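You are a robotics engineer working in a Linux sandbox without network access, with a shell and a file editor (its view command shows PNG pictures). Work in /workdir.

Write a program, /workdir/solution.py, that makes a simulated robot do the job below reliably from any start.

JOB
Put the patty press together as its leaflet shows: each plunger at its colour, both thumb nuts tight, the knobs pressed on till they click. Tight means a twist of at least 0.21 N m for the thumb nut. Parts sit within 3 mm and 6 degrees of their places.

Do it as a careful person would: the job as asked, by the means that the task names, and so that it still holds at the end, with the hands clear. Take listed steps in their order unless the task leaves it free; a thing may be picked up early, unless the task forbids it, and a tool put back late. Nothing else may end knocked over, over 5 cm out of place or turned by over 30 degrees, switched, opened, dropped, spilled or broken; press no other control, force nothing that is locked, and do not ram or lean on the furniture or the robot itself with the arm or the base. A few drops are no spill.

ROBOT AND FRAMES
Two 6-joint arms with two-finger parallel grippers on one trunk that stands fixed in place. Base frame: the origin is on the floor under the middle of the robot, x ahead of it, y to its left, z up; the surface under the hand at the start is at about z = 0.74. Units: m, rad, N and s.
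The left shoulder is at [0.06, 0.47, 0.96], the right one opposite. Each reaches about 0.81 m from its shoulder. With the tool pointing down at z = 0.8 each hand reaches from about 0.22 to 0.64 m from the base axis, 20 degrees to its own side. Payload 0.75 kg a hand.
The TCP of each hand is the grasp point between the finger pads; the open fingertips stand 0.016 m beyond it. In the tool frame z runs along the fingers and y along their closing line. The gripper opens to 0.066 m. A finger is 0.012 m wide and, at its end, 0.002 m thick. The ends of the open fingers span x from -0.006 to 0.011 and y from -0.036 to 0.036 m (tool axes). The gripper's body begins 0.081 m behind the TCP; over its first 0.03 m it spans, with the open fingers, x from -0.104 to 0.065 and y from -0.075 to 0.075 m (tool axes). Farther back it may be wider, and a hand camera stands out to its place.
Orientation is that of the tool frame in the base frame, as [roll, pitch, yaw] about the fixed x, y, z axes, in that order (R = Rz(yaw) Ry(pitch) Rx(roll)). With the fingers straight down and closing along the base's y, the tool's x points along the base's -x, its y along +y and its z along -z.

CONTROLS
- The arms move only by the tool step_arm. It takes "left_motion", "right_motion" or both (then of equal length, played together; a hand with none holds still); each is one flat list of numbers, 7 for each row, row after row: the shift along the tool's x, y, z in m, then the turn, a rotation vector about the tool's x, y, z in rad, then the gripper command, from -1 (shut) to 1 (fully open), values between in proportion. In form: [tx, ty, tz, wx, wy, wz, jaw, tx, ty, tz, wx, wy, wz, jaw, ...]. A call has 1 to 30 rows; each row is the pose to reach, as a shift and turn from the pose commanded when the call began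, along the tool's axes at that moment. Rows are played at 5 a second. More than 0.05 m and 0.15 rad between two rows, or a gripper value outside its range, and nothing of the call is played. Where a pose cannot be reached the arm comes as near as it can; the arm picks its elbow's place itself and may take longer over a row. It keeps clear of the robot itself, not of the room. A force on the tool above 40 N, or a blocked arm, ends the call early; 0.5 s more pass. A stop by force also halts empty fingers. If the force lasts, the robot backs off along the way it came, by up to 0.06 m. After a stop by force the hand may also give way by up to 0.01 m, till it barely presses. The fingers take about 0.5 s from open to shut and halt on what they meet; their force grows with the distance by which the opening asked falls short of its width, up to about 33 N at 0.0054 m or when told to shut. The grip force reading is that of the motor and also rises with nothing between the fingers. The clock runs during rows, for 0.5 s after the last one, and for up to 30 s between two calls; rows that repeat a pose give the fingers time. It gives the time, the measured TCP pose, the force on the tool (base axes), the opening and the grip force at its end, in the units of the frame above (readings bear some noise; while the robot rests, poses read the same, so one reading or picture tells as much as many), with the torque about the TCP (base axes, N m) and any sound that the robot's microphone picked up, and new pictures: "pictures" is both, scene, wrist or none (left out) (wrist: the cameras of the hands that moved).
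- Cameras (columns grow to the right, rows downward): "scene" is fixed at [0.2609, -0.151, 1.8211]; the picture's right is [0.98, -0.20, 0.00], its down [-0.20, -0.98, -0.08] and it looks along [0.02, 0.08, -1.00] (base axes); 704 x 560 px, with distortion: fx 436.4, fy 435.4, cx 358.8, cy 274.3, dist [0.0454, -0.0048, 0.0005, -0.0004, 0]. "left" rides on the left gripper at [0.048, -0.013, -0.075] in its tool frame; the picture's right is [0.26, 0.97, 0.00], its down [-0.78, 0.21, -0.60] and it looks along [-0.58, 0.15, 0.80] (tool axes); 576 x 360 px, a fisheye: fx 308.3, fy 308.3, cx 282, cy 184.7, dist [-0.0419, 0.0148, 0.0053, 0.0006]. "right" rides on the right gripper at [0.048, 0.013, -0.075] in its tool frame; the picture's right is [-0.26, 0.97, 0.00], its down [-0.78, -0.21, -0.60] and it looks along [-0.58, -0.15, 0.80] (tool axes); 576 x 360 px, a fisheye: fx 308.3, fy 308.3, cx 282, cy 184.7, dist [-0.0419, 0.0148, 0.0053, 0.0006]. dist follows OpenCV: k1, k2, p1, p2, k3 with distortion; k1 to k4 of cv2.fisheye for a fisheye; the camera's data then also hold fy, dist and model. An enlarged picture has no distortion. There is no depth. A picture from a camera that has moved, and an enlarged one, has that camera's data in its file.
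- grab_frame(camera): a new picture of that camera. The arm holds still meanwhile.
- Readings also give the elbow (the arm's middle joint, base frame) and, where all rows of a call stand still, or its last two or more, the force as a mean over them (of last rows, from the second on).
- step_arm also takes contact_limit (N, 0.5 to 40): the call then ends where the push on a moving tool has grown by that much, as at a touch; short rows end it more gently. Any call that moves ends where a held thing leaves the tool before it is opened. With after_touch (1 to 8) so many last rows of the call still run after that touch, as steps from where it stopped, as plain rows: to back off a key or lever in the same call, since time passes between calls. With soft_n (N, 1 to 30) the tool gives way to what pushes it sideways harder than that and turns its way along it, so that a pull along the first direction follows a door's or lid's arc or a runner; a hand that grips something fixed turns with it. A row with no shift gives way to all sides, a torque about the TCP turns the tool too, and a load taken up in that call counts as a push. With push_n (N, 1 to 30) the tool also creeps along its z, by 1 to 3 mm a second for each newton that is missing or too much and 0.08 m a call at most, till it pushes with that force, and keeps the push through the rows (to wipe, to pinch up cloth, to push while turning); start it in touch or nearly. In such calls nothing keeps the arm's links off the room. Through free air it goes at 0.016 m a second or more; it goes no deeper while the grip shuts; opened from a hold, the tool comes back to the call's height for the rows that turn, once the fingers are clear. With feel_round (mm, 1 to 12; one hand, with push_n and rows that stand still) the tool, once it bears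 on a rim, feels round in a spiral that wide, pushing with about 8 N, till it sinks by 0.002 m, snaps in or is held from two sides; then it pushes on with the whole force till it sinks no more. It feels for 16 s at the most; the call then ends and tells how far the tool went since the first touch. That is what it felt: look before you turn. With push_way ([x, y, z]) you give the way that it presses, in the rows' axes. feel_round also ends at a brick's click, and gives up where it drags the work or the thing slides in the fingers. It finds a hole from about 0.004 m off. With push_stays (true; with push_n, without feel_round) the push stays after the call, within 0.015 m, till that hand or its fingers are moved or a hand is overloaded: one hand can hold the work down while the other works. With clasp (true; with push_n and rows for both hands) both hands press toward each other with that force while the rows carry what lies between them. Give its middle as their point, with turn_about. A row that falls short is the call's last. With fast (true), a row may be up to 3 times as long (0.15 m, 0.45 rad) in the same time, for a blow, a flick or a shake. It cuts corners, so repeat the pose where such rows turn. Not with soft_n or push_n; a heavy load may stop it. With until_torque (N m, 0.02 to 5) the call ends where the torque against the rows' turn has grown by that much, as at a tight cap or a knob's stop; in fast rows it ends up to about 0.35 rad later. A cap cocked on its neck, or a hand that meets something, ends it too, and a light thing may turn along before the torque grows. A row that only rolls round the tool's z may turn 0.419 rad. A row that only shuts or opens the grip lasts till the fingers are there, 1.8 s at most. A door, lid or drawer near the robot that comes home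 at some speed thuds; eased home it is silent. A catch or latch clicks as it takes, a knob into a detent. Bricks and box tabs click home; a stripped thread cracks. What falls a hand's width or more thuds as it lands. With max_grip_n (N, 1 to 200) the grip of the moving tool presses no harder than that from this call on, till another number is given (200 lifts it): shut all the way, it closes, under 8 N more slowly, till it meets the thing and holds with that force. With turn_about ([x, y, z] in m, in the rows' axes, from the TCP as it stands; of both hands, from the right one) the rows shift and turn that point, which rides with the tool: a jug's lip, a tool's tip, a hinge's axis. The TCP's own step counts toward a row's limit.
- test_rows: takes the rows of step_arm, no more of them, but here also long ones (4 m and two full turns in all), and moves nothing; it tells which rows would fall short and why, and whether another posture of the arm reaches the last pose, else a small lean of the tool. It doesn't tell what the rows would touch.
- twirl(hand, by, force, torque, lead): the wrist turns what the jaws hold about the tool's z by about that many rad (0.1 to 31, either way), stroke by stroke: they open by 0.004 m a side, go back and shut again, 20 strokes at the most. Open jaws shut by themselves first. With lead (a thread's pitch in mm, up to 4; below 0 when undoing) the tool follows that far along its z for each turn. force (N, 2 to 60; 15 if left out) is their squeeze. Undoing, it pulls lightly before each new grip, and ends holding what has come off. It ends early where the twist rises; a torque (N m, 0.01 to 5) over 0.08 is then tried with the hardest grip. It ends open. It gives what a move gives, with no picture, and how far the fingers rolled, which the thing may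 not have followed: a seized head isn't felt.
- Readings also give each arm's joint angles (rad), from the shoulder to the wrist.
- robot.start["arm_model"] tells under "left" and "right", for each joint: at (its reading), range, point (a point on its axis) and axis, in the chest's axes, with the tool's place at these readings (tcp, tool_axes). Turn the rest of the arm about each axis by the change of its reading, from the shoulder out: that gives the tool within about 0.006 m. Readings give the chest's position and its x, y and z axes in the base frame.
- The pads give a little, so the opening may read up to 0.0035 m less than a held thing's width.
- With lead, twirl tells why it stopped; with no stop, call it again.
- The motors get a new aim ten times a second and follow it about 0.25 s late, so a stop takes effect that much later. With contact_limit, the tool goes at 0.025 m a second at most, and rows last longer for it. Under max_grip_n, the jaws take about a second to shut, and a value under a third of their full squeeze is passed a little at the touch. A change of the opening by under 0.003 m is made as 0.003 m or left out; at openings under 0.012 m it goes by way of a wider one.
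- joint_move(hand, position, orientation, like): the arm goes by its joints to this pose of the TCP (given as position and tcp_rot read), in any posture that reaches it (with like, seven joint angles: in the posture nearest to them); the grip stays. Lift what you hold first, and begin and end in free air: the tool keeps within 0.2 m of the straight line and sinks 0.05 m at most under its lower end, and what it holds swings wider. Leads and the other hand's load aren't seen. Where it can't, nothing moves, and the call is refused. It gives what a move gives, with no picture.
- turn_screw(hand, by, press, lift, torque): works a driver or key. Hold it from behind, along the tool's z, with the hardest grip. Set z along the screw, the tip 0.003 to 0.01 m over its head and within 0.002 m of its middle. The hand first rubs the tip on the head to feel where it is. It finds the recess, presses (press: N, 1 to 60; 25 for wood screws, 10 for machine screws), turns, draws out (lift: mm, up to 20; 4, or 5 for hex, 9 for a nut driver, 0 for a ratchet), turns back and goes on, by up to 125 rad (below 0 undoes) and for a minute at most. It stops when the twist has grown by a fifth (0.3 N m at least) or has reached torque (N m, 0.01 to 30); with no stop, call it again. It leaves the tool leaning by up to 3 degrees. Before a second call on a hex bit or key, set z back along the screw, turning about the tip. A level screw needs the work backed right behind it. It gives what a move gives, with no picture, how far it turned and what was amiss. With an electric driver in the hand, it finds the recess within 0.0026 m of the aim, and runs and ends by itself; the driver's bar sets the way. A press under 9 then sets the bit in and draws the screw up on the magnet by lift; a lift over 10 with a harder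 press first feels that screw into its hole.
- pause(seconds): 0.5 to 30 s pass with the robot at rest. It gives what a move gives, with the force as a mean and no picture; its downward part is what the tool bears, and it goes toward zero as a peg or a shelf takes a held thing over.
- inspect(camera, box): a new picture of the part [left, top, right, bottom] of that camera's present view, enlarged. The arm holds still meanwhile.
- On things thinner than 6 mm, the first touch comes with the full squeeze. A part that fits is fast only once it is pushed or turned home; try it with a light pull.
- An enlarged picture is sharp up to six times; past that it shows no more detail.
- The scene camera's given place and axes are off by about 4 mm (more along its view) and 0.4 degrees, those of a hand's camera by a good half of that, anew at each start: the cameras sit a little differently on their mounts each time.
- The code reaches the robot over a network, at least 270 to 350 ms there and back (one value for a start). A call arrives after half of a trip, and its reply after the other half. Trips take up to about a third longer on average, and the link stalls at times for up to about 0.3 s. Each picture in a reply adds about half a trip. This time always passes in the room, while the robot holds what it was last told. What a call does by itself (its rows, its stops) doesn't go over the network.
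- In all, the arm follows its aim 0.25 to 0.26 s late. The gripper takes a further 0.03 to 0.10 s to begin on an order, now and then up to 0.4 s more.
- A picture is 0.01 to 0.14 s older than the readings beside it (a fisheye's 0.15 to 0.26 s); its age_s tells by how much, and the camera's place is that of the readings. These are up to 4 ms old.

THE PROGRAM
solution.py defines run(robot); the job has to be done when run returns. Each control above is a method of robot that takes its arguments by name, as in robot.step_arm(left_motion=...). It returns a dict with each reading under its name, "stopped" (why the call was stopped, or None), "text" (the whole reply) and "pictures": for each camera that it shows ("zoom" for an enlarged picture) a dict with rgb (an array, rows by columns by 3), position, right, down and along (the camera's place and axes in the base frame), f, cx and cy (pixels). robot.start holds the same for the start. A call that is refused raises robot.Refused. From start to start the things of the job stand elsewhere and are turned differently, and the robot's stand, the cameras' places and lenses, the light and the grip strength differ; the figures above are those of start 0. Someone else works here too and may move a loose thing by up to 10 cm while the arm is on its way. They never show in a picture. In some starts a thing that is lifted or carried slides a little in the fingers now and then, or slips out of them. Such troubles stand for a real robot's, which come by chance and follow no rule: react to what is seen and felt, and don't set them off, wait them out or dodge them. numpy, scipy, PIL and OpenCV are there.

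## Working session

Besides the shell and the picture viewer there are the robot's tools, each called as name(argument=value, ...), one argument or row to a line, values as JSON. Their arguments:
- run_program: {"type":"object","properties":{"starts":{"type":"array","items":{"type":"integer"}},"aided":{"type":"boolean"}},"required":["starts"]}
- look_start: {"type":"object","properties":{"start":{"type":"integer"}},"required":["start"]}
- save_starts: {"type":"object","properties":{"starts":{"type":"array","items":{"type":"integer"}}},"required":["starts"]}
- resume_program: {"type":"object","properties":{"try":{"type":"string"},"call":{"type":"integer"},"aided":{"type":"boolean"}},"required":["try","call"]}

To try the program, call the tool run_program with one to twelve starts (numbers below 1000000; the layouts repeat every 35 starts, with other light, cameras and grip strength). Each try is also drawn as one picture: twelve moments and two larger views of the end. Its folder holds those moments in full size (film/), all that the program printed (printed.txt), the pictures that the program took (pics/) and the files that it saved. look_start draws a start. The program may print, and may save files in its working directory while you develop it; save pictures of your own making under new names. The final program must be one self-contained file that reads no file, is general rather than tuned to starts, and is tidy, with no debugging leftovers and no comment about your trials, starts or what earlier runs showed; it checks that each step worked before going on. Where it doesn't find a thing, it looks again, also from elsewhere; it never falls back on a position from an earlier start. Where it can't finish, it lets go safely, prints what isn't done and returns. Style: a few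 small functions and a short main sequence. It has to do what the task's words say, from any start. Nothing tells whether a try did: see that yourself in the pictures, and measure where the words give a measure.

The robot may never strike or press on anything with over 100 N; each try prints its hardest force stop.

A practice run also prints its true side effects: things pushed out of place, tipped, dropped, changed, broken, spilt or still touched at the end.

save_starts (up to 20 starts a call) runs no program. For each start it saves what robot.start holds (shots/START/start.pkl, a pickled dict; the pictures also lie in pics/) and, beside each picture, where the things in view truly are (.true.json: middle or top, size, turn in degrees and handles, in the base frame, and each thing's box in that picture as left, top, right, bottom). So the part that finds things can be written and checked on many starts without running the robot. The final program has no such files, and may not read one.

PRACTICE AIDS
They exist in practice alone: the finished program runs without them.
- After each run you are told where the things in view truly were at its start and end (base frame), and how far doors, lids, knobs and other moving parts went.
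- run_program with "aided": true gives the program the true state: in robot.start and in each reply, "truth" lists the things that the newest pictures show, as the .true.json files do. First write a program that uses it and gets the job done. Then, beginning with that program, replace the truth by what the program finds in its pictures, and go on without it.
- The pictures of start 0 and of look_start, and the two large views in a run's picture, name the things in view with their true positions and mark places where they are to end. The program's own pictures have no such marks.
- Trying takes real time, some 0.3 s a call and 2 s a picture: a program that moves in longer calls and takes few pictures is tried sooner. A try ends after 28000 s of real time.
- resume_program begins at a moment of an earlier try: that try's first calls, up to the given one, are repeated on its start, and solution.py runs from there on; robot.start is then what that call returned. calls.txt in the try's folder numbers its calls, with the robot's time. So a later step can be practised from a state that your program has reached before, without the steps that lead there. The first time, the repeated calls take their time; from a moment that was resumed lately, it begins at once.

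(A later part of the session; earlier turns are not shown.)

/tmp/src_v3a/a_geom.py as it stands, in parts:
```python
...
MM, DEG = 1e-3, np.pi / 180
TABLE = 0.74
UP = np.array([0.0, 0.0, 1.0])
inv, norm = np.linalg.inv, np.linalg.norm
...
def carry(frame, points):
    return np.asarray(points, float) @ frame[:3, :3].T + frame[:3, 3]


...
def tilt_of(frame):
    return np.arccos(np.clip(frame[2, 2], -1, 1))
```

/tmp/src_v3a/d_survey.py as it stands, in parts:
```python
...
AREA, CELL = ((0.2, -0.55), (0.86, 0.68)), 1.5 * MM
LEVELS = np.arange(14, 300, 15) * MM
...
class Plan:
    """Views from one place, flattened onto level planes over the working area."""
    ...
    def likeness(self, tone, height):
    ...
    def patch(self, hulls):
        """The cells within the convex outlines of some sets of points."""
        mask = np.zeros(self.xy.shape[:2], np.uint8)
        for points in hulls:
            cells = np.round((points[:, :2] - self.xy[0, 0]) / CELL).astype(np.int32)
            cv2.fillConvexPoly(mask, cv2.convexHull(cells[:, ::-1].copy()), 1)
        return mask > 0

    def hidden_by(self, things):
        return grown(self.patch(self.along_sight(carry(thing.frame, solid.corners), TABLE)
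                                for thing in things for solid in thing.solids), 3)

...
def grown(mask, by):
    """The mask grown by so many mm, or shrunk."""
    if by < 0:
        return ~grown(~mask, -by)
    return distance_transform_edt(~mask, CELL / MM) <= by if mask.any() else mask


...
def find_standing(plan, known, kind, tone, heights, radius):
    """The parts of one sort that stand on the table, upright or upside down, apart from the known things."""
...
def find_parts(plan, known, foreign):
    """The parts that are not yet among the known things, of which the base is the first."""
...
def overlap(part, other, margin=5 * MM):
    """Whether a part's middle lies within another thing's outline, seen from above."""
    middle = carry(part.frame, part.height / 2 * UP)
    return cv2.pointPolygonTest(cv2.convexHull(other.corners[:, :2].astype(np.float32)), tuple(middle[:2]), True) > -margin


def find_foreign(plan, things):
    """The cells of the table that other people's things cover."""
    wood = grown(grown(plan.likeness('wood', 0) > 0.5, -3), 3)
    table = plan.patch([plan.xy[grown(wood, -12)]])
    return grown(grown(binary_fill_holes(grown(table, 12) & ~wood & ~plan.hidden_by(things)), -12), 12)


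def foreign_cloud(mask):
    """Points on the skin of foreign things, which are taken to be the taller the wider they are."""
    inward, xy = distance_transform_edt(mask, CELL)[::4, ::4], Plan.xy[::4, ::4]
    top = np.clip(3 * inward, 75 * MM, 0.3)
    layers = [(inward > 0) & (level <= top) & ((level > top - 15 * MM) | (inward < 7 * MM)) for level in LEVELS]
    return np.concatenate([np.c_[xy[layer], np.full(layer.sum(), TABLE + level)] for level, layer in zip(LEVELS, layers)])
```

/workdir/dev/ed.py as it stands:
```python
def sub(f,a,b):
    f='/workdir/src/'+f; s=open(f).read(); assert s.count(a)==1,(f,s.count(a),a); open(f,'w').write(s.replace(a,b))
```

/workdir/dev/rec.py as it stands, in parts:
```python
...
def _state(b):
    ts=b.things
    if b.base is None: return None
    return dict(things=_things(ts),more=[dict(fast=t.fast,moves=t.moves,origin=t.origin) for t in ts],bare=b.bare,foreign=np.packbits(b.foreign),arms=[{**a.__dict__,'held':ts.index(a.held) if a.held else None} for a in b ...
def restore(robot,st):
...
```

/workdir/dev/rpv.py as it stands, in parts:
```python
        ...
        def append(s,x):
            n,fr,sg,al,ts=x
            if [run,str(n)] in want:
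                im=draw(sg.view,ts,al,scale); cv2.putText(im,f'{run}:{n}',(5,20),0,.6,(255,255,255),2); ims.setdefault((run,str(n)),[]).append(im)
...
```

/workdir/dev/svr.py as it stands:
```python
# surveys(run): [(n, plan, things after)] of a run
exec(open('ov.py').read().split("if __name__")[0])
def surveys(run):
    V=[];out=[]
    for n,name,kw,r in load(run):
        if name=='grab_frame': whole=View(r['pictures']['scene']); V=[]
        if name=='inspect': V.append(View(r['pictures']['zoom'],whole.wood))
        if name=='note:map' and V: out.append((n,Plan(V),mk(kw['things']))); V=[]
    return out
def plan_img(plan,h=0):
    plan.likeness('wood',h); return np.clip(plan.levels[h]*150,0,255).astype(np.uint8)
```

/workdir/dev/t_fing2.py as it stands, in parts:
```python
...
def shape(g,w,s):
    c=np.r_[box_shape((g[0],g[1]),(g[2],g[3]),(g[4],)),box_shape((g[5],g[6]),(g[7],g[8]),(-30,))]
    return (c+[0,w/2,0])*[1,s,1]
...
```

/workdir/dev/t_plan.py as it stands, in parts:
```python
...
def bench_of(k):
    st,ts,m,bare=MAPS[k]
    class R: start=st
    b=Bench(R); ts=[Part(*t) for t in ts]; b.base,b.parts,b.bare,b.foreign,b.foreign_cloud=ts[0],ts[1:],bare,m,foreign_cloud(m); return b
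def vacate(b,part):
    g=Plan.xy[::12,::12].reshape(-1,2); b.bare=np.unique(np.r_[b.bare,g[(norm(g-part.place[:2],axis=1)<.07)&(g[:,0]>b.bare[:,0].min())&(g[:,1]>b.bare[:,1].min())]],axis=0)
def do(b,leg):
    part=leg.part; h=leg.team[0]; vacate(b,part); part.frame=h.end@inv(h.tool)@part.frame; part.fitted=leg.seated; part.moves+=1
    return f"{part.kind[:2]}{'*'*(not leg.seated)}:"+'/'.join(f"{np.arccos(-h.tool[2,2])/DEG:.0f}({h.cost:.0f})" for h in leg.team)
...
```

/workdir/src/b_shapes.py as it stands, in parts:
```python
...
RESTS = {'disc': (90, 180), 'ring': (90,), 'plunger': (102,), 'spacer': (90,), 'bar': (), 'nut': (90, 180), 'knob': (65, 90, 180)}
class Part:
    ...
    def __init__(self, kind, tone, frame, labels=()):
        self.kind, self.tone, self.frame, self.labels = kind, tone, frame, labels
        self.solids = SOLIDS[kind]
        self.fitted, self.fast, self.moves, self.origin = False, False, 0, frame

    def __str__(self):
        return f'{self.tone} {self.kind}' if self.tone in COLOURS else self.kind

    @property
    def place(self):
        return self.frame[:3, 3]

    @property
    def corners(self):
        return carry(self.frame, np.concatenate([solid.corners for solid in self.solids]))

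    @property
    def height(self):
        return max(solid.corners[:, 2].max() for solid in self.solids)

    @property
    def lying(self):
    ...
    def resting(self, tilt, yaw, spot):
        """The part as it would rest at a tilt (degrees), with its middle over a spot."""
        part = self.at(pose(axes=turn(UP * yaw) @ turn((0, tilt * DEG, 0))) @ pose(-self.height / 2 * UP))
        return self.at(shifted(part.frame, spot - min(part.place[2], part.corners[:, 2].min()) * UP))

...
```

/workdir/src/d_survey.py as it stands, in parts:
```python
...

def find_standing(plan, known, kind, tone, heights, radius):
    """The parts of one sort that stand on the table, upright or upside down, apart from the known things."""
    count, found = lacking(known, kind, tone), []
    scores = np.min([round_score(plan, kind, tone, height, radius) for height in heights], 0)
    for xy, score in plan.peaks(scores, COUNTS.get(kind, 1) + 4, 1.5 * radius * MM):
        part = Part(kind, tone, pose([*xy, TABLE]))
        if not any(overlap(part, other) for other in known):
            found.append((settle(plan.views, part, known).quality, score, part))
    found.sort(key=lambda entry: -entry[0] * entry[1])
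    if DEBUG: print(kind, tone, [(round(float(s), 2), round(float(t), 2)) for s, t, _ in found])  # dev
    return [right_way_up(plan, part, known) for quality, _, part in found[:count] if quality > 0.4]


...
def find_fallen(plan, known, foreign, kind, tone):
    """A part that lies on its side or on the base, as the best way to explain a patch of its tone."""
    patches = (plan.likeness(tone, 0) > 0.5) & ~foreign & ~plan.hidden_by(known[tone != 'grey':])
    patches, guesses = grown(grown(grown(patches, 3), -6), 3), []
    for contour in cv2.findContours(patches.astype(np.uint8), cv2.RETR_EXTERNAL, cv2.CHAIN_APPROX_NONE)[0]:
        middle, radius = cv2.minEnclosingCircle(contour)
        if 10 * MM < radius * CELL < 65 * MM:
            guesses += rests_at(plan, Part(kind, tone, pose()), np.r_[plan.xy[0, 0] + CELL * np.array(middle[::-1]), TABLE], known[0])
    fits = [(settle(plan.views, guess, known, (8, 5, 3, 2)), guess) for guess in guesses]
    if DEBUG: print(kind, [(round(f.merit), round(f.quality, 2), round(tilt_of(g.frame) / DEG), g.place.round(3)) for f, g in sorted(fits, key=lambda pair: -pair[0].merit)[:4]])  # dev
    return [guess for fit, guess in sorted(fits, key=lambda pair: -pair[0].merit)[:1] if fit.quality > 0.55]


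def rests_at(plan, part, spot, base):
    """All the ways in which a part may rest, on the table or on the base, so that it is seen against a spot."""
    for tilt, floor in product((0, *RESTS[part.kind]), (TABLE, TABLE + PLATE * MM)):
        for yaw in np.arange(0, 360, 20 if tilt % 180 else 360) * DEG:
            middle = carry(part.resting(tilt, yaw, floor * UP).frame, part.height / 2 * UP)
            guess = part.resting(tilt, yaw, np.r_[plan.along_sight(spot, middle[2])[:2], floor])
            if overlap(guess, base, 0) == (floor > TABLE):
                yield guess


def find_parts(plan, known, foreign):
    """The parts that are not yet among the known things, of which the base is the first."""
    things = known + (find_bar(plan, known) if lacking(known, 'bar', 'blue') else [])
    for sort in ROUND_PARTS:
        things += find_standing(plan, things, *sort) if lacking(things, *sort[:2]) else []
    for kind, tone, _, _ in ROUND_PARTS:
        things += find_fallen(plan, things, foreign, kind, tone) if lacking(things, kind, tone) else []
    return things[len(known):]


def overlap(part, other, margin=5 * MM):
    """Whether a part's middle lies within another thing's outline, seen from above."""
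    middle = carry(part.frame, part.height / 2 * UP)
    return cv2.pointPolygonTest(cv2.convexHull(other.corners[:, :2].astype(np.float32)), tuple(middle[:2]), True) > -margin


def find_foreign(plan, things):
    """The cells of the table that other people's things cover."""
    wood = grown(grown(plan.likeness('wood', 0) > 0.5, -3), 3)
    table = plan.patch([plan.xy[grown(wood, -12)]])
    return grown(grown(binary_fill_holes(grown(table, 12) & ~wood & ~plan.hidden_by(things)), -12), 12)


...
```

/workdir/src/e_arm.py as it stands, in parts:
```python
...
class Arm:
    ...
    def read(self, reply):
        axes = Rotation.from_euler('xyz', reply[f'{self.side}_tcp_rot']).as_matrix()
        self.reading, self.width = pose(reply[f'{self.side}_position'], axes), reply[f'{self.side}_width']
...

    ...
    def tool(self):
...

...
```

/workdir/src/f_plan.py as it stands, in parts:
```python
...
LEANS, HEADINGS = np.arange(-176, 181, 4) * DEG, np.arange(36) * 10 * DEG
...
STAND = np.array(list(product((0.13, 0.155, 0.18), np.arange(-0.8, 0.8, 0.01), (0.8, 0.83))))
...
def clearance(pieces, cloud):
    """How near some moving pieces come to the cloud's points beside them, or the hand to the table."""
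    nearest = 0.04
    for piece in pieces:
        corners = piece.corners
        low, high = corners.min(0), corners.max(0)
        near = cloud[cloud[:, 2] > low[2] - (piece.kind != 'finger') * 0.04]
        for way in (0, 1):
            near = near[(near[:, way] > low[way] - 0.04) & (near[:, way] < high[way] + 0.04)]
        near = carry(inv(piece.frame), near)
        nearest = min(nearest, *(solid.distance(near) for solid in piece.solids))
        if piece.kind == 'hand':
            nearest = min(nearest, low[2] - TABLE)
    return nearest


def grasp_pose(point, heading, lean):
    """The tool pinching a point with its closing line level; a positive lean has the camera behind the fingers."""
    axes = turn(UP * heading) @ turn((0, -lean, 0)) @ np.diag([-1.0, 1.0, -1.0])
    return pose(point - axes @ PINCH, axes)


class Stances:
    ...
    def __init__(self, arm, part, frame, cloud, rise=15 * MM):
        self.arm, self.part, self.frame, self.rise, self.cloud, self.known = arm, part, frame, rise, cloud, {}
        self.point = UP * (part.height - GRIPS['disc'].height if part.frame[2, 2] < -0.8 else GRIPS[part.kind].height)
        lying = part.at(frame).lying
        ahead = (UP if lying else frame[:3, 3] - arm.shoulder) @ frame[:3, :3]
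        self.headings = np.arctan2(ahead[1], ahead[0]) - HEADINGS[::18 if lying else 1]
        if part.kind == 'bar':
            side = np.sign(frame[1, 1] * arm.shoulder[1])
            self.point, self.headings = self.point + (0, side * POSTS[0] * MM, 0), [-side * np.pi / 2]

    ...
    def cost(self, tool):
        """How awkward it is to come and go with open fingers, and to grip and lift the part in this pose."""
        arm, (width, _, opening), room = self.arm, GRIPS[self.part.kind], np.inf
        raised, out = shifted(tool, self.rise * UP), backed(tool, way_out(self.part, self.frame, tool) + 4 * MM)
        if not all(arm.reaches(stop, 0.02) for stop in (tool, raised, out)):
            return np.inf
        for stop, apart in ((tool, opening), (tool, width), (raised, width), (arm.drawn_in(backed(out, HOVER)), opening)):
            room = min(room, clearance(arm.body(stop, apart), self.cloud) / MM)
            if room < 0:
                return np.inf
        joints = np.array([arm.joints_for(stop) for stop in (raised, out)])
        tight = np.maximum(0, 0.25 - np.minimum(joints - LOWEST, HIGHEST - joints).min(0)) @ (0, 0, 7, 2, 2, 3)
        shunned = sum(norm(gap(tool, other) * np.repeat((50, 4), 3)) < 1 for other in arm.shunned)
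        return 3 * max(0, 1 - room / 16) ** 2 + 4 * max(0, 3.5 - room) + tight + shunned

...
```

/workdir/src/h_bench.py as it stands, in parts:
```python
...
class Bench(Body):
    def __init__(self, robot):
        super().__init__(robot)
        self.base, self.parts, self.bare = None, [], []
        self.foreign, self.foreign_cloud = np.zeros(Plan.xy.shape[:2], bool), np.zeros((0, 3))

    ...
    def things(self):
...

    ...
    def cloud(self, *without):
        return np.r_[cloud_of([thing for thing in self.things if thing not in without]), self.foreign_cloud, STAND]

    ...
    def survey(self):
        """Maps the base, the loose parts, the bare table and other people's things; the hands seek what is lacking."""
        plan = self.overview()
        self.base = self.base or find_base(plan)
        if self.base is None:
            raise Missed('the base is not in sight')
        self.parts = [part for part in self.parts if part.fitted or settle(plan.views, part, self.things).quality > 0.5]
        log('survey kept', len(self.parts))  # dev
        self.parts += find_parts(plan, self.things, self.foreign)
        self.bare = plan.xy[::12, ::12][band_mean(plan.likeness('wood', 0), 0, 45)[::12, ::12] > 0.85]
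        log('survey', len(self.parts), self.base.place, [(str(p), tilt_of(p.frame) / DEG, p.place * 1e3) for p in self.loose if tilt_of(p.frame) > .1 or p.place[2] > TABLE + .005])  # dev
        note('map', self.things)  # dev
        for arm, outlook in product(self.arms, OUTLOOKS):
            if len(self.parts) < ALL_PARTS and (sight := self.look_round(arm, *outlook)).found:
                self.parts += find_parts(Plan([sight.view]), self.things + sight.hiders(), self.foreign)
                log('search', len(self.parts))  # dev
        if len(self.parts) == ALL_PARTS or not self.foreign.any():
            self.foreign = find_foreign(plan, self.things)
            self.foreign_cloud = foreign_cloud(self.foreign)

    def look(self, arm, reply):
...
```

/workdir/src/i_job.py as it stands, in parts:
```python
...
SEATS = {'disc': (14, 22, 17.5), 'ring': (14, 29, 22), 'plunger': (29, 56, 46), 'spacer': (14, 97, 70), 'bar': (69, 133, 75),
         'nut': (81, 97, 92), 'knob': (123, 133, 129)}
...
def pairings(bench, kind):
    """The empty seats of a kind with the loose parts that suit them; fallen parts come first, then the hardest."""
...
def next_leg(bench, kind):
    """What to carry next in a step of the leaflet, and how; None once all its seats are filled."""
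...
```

View /workdir/pics/a.png

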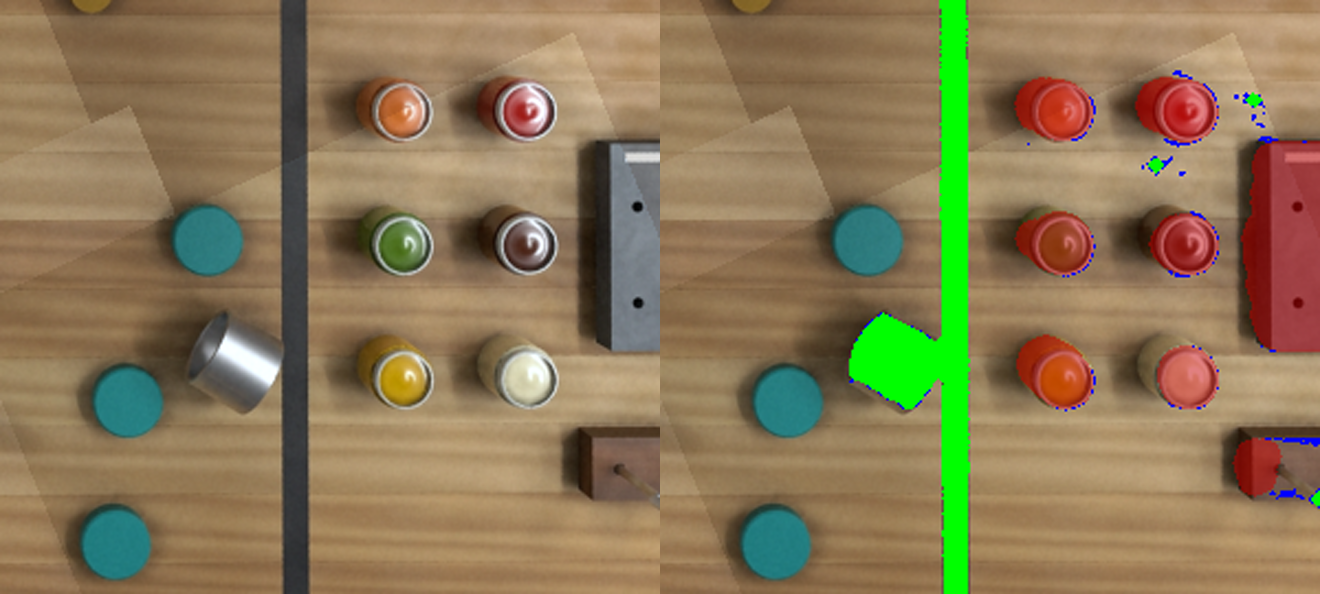

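```bash
cd /workdir/dev; python - <<'E'
from ed import sub
s=open('../src/d_survey.py').read()
a=s.index("def find_foreign(")
s=s[:a]+'''def foreign_cells(plan, things):
    """The cells of the table that show neither wood nor any of the things."""
    wood = grown(grown(plan.likeness('wood', 0) > 0.5, -3), 3)
    table = plan.patch([plan.xy[grown(wood, -12)]])
    return binary_fill_holes(grown(table, 12) & ~wood & ~plan.hidden_by(things))


class Foreign:
    """Marks on the table and other people's things, which are taken to be the taller the wider they are."""

    def __init__(self, cells):
        self.cells, self.bulky = cells, grown(grown(cells, -12), 12)
        inward, xy = distance_transform_edt(self.bulky, CELL)[::4, ::4], Plan.xy[::4, ::4]
        top = np.clip(3 * inward, 75 * MM, 0.3)
        layers = [(inward > 0) & (level <= top) & ((level > top - 15 * MM) | (inward < 7 * MM)) for level in LEVELS]
        self.cloud = np.concatenate([np.c_[xy[layer], np.full(layer.sum(), TABLE + level)] for level, layer in zip(LEVELS, layers)])

    def covers(self, part):
        return self.bulky[norm(Plan.xy - part.middle[:2], axis=2) < 5 * MM].any()
'''
open('../src/d_survey.py','w').write(s)
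sub('b_shapes.py',"""    @property
    def lying(self):""","""    @property
    def middle(self):
        return carry(self.frame, self.height / 2 * UP)

    @property
    def lying(self):""")
sub('d_survey.py',"""    middle = carry(part.frame, part.height / 2 * UP)
    return cv2.pointPolygonTest(cv2.convexHull(other.corners[:, :2].astype(np.float32)), tuple(middle[:2]), True) > -margin""","""    return cv2.pointPolygonTest(cv2.convexHull(other.corners[:, :2].astype(np.float32)), tuple(part.middle[:2]), True) > -margin""")
sub('d_survey.py',"middle = carry(part.resting(tilt, yaw, floor * UP).frame, part.height / 2 * UP)","middle = part.resting(tilt, yaw, floor * UP).middle")
sub('d_survey.py',"def find_standing(plan, known, kind,","def find_standing(plan, known, foreign, kind,")
sub('d_survey.py',"if not any(overlap(part, other) for other in known):","if not foreign.covers(part) and not any(overlap(part, other) for other in known):")
sub('d_survey.py',"find_standing(plan, things, *sort)","find_standing(plan, things, foreign, *sort)")
sub('d_survey.py',"& ~foreign & ~plan","& ~foreign.cells & ~plan")
sub('d_survey.py',"patches, guesses = grown(grown(grown(patches, 3), -6), 3), []","patches, guesses = grown(grown(grown(grown(patches, 3), -6), 14), -11), []")
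sub('d_survey.py',"if fit.quality > 0.55]","if fit.quality > 0.55 and not foreign.covers(guess)]")
sub('h_bench.py',"self.foreign, self.foreign_cloud = np.zeros(Plan.xy.shape[:2], bool), np.zeros((0, 3))","self.foreign = Foreign(np.zeros(Plan.xy.shape[:2], bool))")
sub('h_bench.py',"self.foreign_cloud, STAND]","self.foreign.cloud, STAND]")
sub('h_bench.py',"""or not self.foreign.any():
            self.foreign = find_foreign(plan, self.things)
            self.foreign_cloud = foreign_cloud(self.foreign)
""","""or not self.foreign.cells.any():
            self.foreign = Foreign(foreign_cells(plan, self.things))
""")
E
sed -i 's/foreign=np.packbits(b.foreign)/foreign=np.packbits(b.foreign.cells)/; s/b.foreign=np.unpackbits(st\[.foreign.\])\[:sh\[0\]\*sh\[1\]\].reshape(sh)>0 if .foreign. in st else np.zeros(sh,bool); b.foreign_cloud=foreign_cloud(b.foreign)/b.foreign=Foreign(np.unpackbits(st["foreign"])[:sh[0]*sh[1]].reshape(sh)>0)/' rec.py; grep -n "Foreign" rec.py | cut -c1-200
sed -i 's/b.base,b.parts,b.bare,b.foreign,b.foreign_cloud=ts\[0\],ts\[1:\],bare,m,foreign_cloud(m)/b.base,b.parts,b.bare,b.foreign=ts[0],ts[1:],bare,Foreign(m)/' t_plan.py
cat > tmp1.py <<'E'
exec(open('svr.py').read())
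S=surveys('023_start13'); foreign=Foreign(foreign_cells(S[0][1],S[0][2]))
DEBUG=True
for n,plan,ts in S[3:5]:
    ts=[t for t in ts if not (t.kind=='ring' and t.place[1]>.38) and not (t.kind=='plunger' and t.lying)]
    print(n,[(str(p),round(tilt_of(p.frame)/DEG),p.middle.round(3)) for p in find_parts(plan,ts,foreign)])
E
python tmp1.py
cat > t_right.py <<'E'
exec(open('t_plan.py').read().split("if __name__")[0])
def advance(b,kind):
    for k in SEATS:
        if k==kind: break
        for part,seat in pairings(b,k): vacate(b,part); part.frame,part.fitted=seat,True
def drop(seed):
    rng=np.random.default_rng(seed); k=int(rng.integers(20)); b=bench_of(k)
    kind=['disc','ring','plunger','spacer','nut','knob'][seed%6]; advance(b,kind)
    part,seat=pairings(b,kind)[rng.integers(2)]; vacate(b,part); cloud=b.cloud(part); p0=part.place
    tilt=rng.choice(RESTS[kind])
    while True:
        spot=p0+(seat[:3,3]-p0)*rng.uniform(0,.6)+rng.normal(0,.05,3); spot[2]=TABLE
        t=part.resting(tilt,rng.uniform(0,6.3),spot)
        if spot[0]>.26 and spot[1]>b.base.place[1]-.38 and clearance([t],cloud)>.002 and not overlap(t,b.base) and not b.foreign.covers(t): break
    part.frame=t.frame; return k,b,kind,part,tilt
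if __name__=='__main__':
  for seed in map(int,sys.argv[1:]):
    k,b,kind,part,tilt=drop(seed); t=time.time(); out=[]
    head=f"{seed} map{k} {kind} {tilt} at {part.middle[:2].round(2)} axis {part.frame[:2,2].round(1)} base {b.base.place[:2].round(2)}"
    try:
        while len(out)<9 and not part.fitted and (leg:=next_leg(b,kind)): out.append(('' if leg.part is part else '~')+do(b,leg)+(f'>{tilt_of(part.frame)/DEG:.0f}' if leg.part is part else ''))
    except Failed as e: out.append('FAILED')
    print(head,f'{time.time()-t:.0f}s',' '.join(out),flush=True)
E
export OMP_NUM_THREADS=1; (timeout 1500 python t_right.py $(seq 0 17) > /tmp/r1.txt 2>&1 &); timeout 540 python t_right.py $(seq 18 35) > /tmp/r2.txt 2>&1; cat /tmp/r1.txt /tmp/r2.txt
```

```text
46:    sh=Plan.xy.shape[:2]; b.foreign=Foreign(np.unpackbits(st["foreign"])[:sh[0]*sh[1]].reshape(sh)>0)
ring grey []
ring [(315, np.float64(0.87), 90, array([0.539, 0.402, 0.768])), (313, np.float64(0.87), 90, array([0.54 , 0.401, 0.768])), (260, np.float64(0.86), 90, array([0.517, 0.366, 0.768])), (238, np.float64(0.83), 90, array([0.517, 0.366, 0.768]))]
108 [('ring', 90, array([0.528, 0.384, 0.768]))]
ring grey []
plunger yellow [(0.13, 0.3)]
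ring [(312, np.float64(0.87), 90, array([0.539, 0.402, 0.768])), (299, np.float64(0.86), 90, array([0.54 , 0.401, 0.768])), (253, np.float64(0.85), 90, array([0.517, 0.366, 0.768])), (240, np.float64(0.83), 90, array([0.517, 0.366, 0.768]))]
plunger [(169, np.float64(0.95), 102, array([0.392, 0.366, 0.765])), (162, np.float64(0.92), 102, array([0.392, 0.366, 0.765])), (156, np.float64(0.91), 102, array([0.392, 0.367, 0.765])), (33, np.float64(0.6), 102, array([0.376, 0.27 , 0.765]))]
145 [('ring', 90, array([0.528, 0.384, 0.768])), ('yellow plunger', 102, array([0.385, 0.316, 0.754]))]
0 map17 disc 180 at [0.43 0.28] axis [-0. -0.] base [ 0.47 -0.02] 47s di*:48(6)>90 di*:54(8)>0 ~di:36(3) di:20(1)>0
1 map9 ring 90 at [ 0.56 -0.08] axis [ 0. -1.] base [ 0.48 -0.03] 16s ri*:42(5)>0 ~ri:36(3) ~ri:12(0) ri:0(0)>0
2 map16 plunger 102 at [ 0.41 -0.31] axis [-0.1 -1. ] base [ 0.46 -0.02] 58s ~pl:12(0) ~pl:0(0) ~kn*:0(0) pl*:42(9)>0 pl:24(3)>0
3 map16 spacer 90 at [ 0.58 -0.2 ] axis [-0.9  0.4] base [ 0.46 -0.02] 23s sp*:2(3)>90 sp*:42(6)>0 ~sp:0(1) sp:0(1)>0
4 map14 nut 180 at [0.27 0.09] axis [-0.  0.] base [0.52 0.03] 68s nu*:40(4)>90 nu*:42(5)>0 ~nu:12(4) nu:24(5)>0
5 map13 knob 65 at [ 0.39 -0.07] axis [-0.8  0.5] base [0.48 0.06] 94s kn*:33(2)>0 ~kn:40(4) ~kn*:0(0) ~kn:12(0) kn:0(0)>0
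6 map8 disc 180 at [ 0.6  -0.04] axis [-0. -0.] base [ 0.52 -0.08] 41s di*:44(6)>90 di*:50(6)>0 ~di:48(5) ~di:52(7) di:0(0)>0
7 map18 ring 90 at [0.68 0.24] axis [-0.3  0.9] base [0.48 0.13] 31s ~ri:24(1) ~ri:0(0) ~sp*:4(0) ri*:62(6)>0 ri:0(0)>0
8 map14 plunger 102 at [0.66 0.01] axis [0. 1.] base [0.52 0.03] 24s ~pl*:28(2) ~pl:32(3) ~pl:8(0) FAILED
9 map8 spacer 90 at [ 0.36 -0.2 ] axis [ 0.9 -0.5] base [ 0.52 -0.08] 20s sp*:38(6)>0 ~sp*:12(0) ~sp:20(2) sp:0(1)>0
10 map15 nut 90 at [0.36 0.07] axis [0.6 0.8] base [0.46 0.09] 68s nu*:6(0)>90 nu*:42(5)>0 ~nu:20(5) nu:12(3)>0
18 map17 disc 90 at [0.64 0.08] axis [-0.1 -1. ] base [ 0.47 -0.02] 16s ~di:20(1) ~di:8(1) FAILED
19 map11 ring 90 at [ 0.6  -0.01] axis [-0.2 -1. ] base [0.52 0.02] 11s ~ri:20(1) ~ri:12(0) FAILED
20 map17 plunger 102 at [ 0.66 -0.11] axis [0.9 0.4] base [ 0.47 -0.02] 19s pl*:34(6)>102 pl*:46(10)>0 ~pl:28(2) ~pl:16(0) pl:4(0)>0
21 map6 spacer 90 at [ 0.59 -0.32] axis [-0.9  0.4] base [ 0.47 -0.02] 16s sp*:30(6)>0 ~sp:4(1) sp:0(1)>0
22 map15 nut 180 at [ 0.35 -0.05] axis [0. 0.] base [0.46 0.09] 81s nu*:40(4)>90 nu*:42(5)>0 nu:20(5)>0
23 map0 knob 90 at [ 0.31 -0.29] axis [0.3 1. ] base [ 0.47 -0.03] 44s kn*:42(5)>0 ~kn:28(3) kn:16(0)>0
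24 map7 disc 180 at [0.37 0.4 ] axis [-0.  0.] base [0.52 0.08] 45s di*:36(5)>90 di*:54(5)>0 di:20(1)>0
25 map10 ring 90 at [ 0.61 -0.24] axis [0.3 0.9] base [ 0.46 -0.02] 32s ri*:42(7)>90 ri*:38(4)>0 ri:24(1)>0
26 map17 plunger 102 at [ 0.66 -0.11] axis [-0.  1.] base [ 0.47 -0.02] 5s ~pl:28(2) ~pl:16(0) FAILED
27 map0 spacer 90 at [ 0.6  -0.09] axis [ 0.3 -1. ] base [ 0.47 -0.03] 2s ~sp:40(6) FAILED
28 map13 nut 90 at [0.35 0.26] axis [ 0.7 -0.7] base [0.48 0.06] 48s nu*:2(0)>90 nu*:42(5)>0 ~nu:20(5) nu:12(3)>0
29 map18 knob 90 at [ 0.41 -0.07] axis [-0.8  0.6] base [0.48 0.13] 94s kn*:38(4)>0 ~kn:36(2) ~kn*:0(0) ~kn:12(0) kn:0(0)>0
30 map2 disc 180 at [0.35 0.24] axis [-0.  0.] base [ 0.51 -0.07] 61s di*:52(7)>90 di*:46(5)>0 di*:0(0)>0 ~di*:24(1) ~di:24(4) di:16(1)>0
31 map10 ring 90 at [0.43 0.25] axis [-0.8 -0.5] base [ 0.46 -0.02] 19s ri*:30(5)>0 ~ri:28(2) ri:16(1)>0
32 map17 plunger 102 at [ 0.56 -0.21] axis [-0.4  0.9] base [ 0.47 -0.02] 20s pl*:10(5)>102 pl*:42(10)>0 ~pl:28(2) ~pl:16(0) pl:4(0)>0
33 map17 spacer 90 at [0.6  0.14] axis [-0.6  0.8] base [ 0.47 -0.02] 12s sp*:38(5)>0 sp:4(1)>0
```

```bash
cd /workdir/dev; pkill -f t_right; tail -n +12 /tmp/r1.txt | cut -c1-170; python - <<'E'
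from ed import sub
sub('f_plan.py',"""        if piece.kind == 'hand':
            nearest = min(nearest, low[2] - TABLE)
""","""        nearest = min(nearest, {'hand': low[2] - TABLE, 'finger': 8 * (low[2] - TABLE)}.get(piece.kind, nearest))
""")
sub('f_plan.py',"or the hand to the table.","or the hand to the table, which the fingertips may skim.")
sub('f_plan.py',"""        self.headings = np.arctan2(ahead[1], ahead[0]) - HEADINGS[::18 if lying else 1]
""","""        steepness = 0.75 if frame is part.frame else 0.99
        self.headings = np.arctan2(ahead[1], ahead[0]) - HEADINGS[abs(np.cos(HEADINGS)) >= lying * steepness]
""")
sub('f_plan.py',"+ tight + shunned","+ tight + shunned + 4 * tool[2, 1] ** 2")
sub('f_plan.py',"pinching a point with its closing line level;","pinching a point with its closing line square to the z axis;")
E
export OMP_NUM_THREADS=1; (timeout 1500 python t_right.py 8 18 19 26 27 2 7 38 39 44 45 50 51 56 57 > /tmp/r1.txt 2>&1 &); timeout 560 python t_right.py 36 37 42 43 48 49 54 55 60 61 62 63 > /tmp/r2.txt 2>&1; cat /tmp/r1.txt /tmp/r2.txt | cut -c1-170
```

```text
11 map2 knob 180 at [ 0.38 -0.25] axis [0. 0.] base [ 0.51 -0.07] 129s kn*:36(5)>90 kn*:42(5)>0 kn:28(2)>0
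12 map12 disc 180 at [0.51 0.45] axis [-0. -0.] base [0.46 0.12] 41s di*:40(5)>90 di*:50(5)>0 di:4(0)>0
13 map17 ring 90 at [0.56 0.19] axis [-0.8  0.5] base [ 0.47 -0.02] 31s ri*:2(3)>90 ri*:34(5)>0 ~ri*:0(0) ~ri:20(1) ri:8(0)>0
14 map3 plunger 102 at [ 0.5 -0.1] axis [-0.2  1. ] base [0.47 0.13] 22s pl*:34(5)>102 pl*:38(10)>0 pl*:4(0)>0 ~pl*:0(0) ~pl:32(2) ~pl:8(0) pl:0(0)>0
15 map18 spacer 90 at [0.6  0.24] axis [ 0.2 -1. ] base [0.48 0.13] 23s sp*:14(3)>90 sp*:42(6)>0 ~sp:24(2) sp:0(1)>0
16 map10 nut 180 at [ 0.44 -0.18] axis [-0. -0.] base [ 0.46 -0.02] 49s nu*:40(5)>90 nu*:42(5)>0 ~nu:12(3) nu:4(3)>0
17 map14 knob 65 at [ 0.56 -0.26] axis [-0.7 -0.6] base [0.52 0.03] 47s kn*:25(3)>0 ~kn*:0(0) ~kn:36(3) kn:24(2)>0
8 map14 plunger 102 at [0.66 0.01] axis [0. 1.] base [0.52 0.03] 24s ~pl*:28(2) ~pl:32(3) ~pl:8(0) FAILED
18 map17 disc 90 at [0.64 0.08] axis [-0.1 -1. ] base [ 0.47 -0.02] 40s di*:31(14)>90 di*:39(6)>0 ~di*:0(0) ~di:20(2) di:8(1)>0
19 map11 ring 90 at [ 0.6  -0.01] axis [-0.2 -1. ] base [0.52 0.02] 16s ri*:39(20)>0 ~ri:24(1) ri:20(2)>0
26 map17 plunger 102 at [ 0.66 -0.11] axis [-0.  1.] base [ 0.47 -0.02] 5s ~pl:28(2) ~pl:16(0) FAILED
27 map0 spacer 90 at [ 0.6  -0.09] axis [ 0.3 -1. ] base [ 0.47 -0.03] 3s ~sp:40(6) FAILED
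2 map16 plunger 102 at [ 0.41 -0.31] axis [-0.1 -1. ] base [ 0.46 -0.02] 63s ~pl:12(0) ~pl:0(0) ~kn*:0(0) pl*:39(9)>0 pl:24(3)>0
7 map18 ring 90 at [0.68 0.24] axis [-0.3  0.9] base [0.48 0.13] 18s ri*:32(10)>0 ~ri:24(1) ~ri:0(0) ri:0(0)>0
38 map4 plunger 102 at [ 0.45 -0.26] axis [-1.  -0.1] base [ 0.57 -0.02] 18s pl*:10(3)>102 pl*:39(9)>0 pl:32(3)>0
39 map19 spacer 90 at [0.4  0.17] axis [ 0.3 -0.9] base [ 0.47 -0.02] 38s sp*:2(3)>90 sp*:38(5)>0 ~sp*:12(0) ~sp:4(1) sp:0(1)>0
44 map13 plunger 102 at [ 0.38 -0.09] axis [ 0.9 -0.3] base [0.48 0.06] 14s pl*:20(5)>102 pl*:50(9)>0 pl:44(8)>0
45 map18 spacer 90 at [0.58 0.37] axis [ 0.2 -1. ] base [0.48 0.13] 14s sp*:26(9)>0 ~sp:24(2) sp:0(1)>0
50 map15 plunger 102 at [ 0.32 -0.13] axis [ 1.  -0.1] base [0.46 0.09] 21s pl*:46(10)>0 ~pl:44(8) pl:32(4)>0
51 map7 spacer 90 at [0.37 0.13] axis [0.2 1. ] base [0.52 0.08] 12s ~sp:28(2) FAILED
56 map7 plunger 102 at [ 0.58 -0.1 ] axis [1.  0.2] base [0.52 0.08] 60s ~pl:48(8) ~pl:12(0) ~kn*:16(1) pl*:47(5)>102 pl*:50(8)>0 pl:48(9)>0
36 map7 disc 90 at [0.41 0.31] axis [0.3 0.9] base [0.52 0.08] 20s di*:54(5)>0 di:20(1)>0
37 map3 ring 90 at [0.6  0.27] axis [-1. -0.] base [0.47 0.13] 27s ri*:35(6)>90 ri*:34(5)>0 ~ri:20(1) ~ri:0(0) ri:0(0)>0
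42 map1 disc 180 at [0.55 0.3 ] axis [-0.  0.] base [ 0.47 -0.03] 86s ~di:36(2) ~di:8(1) FAILED
43 map10 ring 90 at [0.43 0.19] axis [-0.3  0.9] base [ 0.46 -0.02] 17s ri*:43(4)>0 ~ri:28(2) ri:16(1)>0
48 map2 disc 90 at [0.42 0.2 ] axis [0.9 0.5] base [ 0.51 -0.07] 40s di*:42(5)>0 di*:0(0)>0 ~di*:24(1) ~di:24(4) di:16(1)>0
49 map0 ring 90 at [0.55 0.14] axis [-0.9 -0.4] base [ 0.47 -0.03] 15s ri*:41(8)>0 ri:36(4)>0
/workdir/src/i_job.py:152: RuntimeWarning: invalid value encountered in arccos
  log('plan', str(leg.part), leg.cost, [(hold.arm.side, np.arccos(-hold.tool[2, 2]) / DEG, np.arccos(-hold.end[2, 2]) / DEG, hold.arm.joints_for(hold.tool)[[2, 5]], hold.
<string>:15: RuntimeWarning: invalid value encountered in arccos
54 map6 disc 90 at [ 0.65 -0.13] axis [-0.2 -1. ] base [ 0.47 -0.02] 30s di*:43(8)>0 ~di:20(1) ~di:8(1) di:nan(0)>0
55 map19 ring 90 at [0.32 0.14] axis [-0.5  0.8] base [ 0.47 -0.02] 25s ri*:39(5)>0 ~ri:36(4) ri:20(2)>0
60 map3 disc 90 at [0.55 0.22] axis [1.  0.1] base [0.47 0.13] 36s di*:14(5)>90 di*:46(5)>0 ~di:4(0) di:0(0)>0
61 map8 ring 90 at [0.6  0.01] axis [-0.5 -0.9] base [ 0.52 -0.08] 19s ri*:46(6)>0 ~ri:28(3) ~ri:16(1) ri:0(0)>0
62 map8 plunger 102 at [ 0.31 -0.26] axis [0.2 1. ] base [ 0.52 -0.08] 10s pl*:38(10)>0 ~pl:24(1) pl:12(0)>0
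63 map9 spacer 90 at [ 0.42 -0.22] axis [0.5 0.9] base [ 0.48 -0.03] 36s sp*:6(3)>90 sp*:50(5)>0 ~sp*:24(1) sp:4(1)>0
```

```bash
cd /workdir && wc -l src/* && cat /tmp/r1.txt | tail -30; ps aux | grep python | head
```

```text
   76 src/a_geom.py
  146 src/b_shapes.py
  219 src/c_vision.py
  198 src/d_survey.py
  228 src/e_arm.py
  141 src/f_plan.py
   95 src/g_sight.py
  248 src/h_bench.py
  290 src/i_job.py
 1641 total
8 map14 plunger 102 at [0.66 0.01] axis [0. 1.] base [0.52 0.03] 24s ~pl*:28(2) ~pl:32(3) ~pl:8(0) FAILED
18 map17 disc 90 at [0.64 0.08] axis [-0.1 -1. ] base [ 0.47 -0.02] 40s di*:31(14)>90 di*:39(6)>0 ~di*:0(0) ~di:20(2) di:8(1)>0
19 map11 ring 90 at [ 0.6  -0.01] axis [-0.2 -1. ] base [0.52 0.02] 16s ri*:39(20)>0 ~ri:24(1) ri:20(2)>0
26 map17 plunger 102 at [ 0.66 -0.11] axis [-0.  1.] base [ 0.47 -0.02] 5s ~pl:28(2) ~pl:16(0) FAILED
27 map0 spacer 90 at [ 0.6  -0.09] axis [ 0.3 -1. ] base [ 0.47 -0.03] 3s ~sp:40(6) FAILED
2 map16 plunger 102 at [ 0.41 -0.31] axis [-0.1 -1. ] base [ 0.46 -0.02] 63s ~pl:12(0) ~pl:0(0) ~kn*:0(0) pl*:39(9)>0 pl:24(3)>0
7 map18 ring 90 at [0.68 0.24] axis [-0.3  0.9] base [0.48 0.13] 18s ri*:32(10)>0 ~ri:24(1) ~ri:0(0) ri:0(0)>0
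38 map4 plunger 102 at [ 0.45 -0.26] axis [-1.  -0.1] base [ 0.57 -0.02] 18s pl*:10(3)>102 pl*:39(9)>0 pl:32(3)>0
39 map19 spacer 90 at [0.4  0.17] axis [ 0.3 -0.9] base [ 0.47 -0.02] 38s sp*:2(3)>90 sp*:38(5)>0 ~sp*:12(0) ~sp:4(1) sp:0(1)>0
44 map13 plunger 102 at [ 0.38 -0.09] axis [ 0.9 -0.3] base [0.48 0.06] 14s pl*:20(5)>102 pl*:50(9)>0 pl:44(8)>0
45 map18 spacer 90 at [0.58 0.37] axis [ 0.2 -1. ] base [0.48 0.13] 14s sp*:26(9)>0 ~sp:24(2) sp:0(1)>0
50 map15 plunger 102 at [ 0.32 -0.13] axis [ 1.  -0.1] base [0.46 0.09] 21s pl*:46(10)>0 ~pl:44(8) pl:32(4)>0
51 map7 spacer 90 at [0.37 0.13] axis [0.2 1. ] base [0.52 0.08] 12s ~sp:28(2) FAILED
56 map7 plunger 102 at [ 0.58 -0.1 ] axis [1.  0.2] base [0.52 0.08] 60s ~pl:48(8) ~pl:12(0) ~kn*:16(1) pl*:47(5)>102 pl*:50(8)>0 pl:48(9)>0
57 map1 spacer 90 at [ 0.62 -0.04] axis [0.6 0.8] base [ 0.47 -0.03] 20s sp*:50(8)>90 sp*:38(6)>0 ~sp:40(5) sp:0(1)>0
agent     8247  0.0  0.0   4320  2652 ?        S    04:21   0:00 grep python
```

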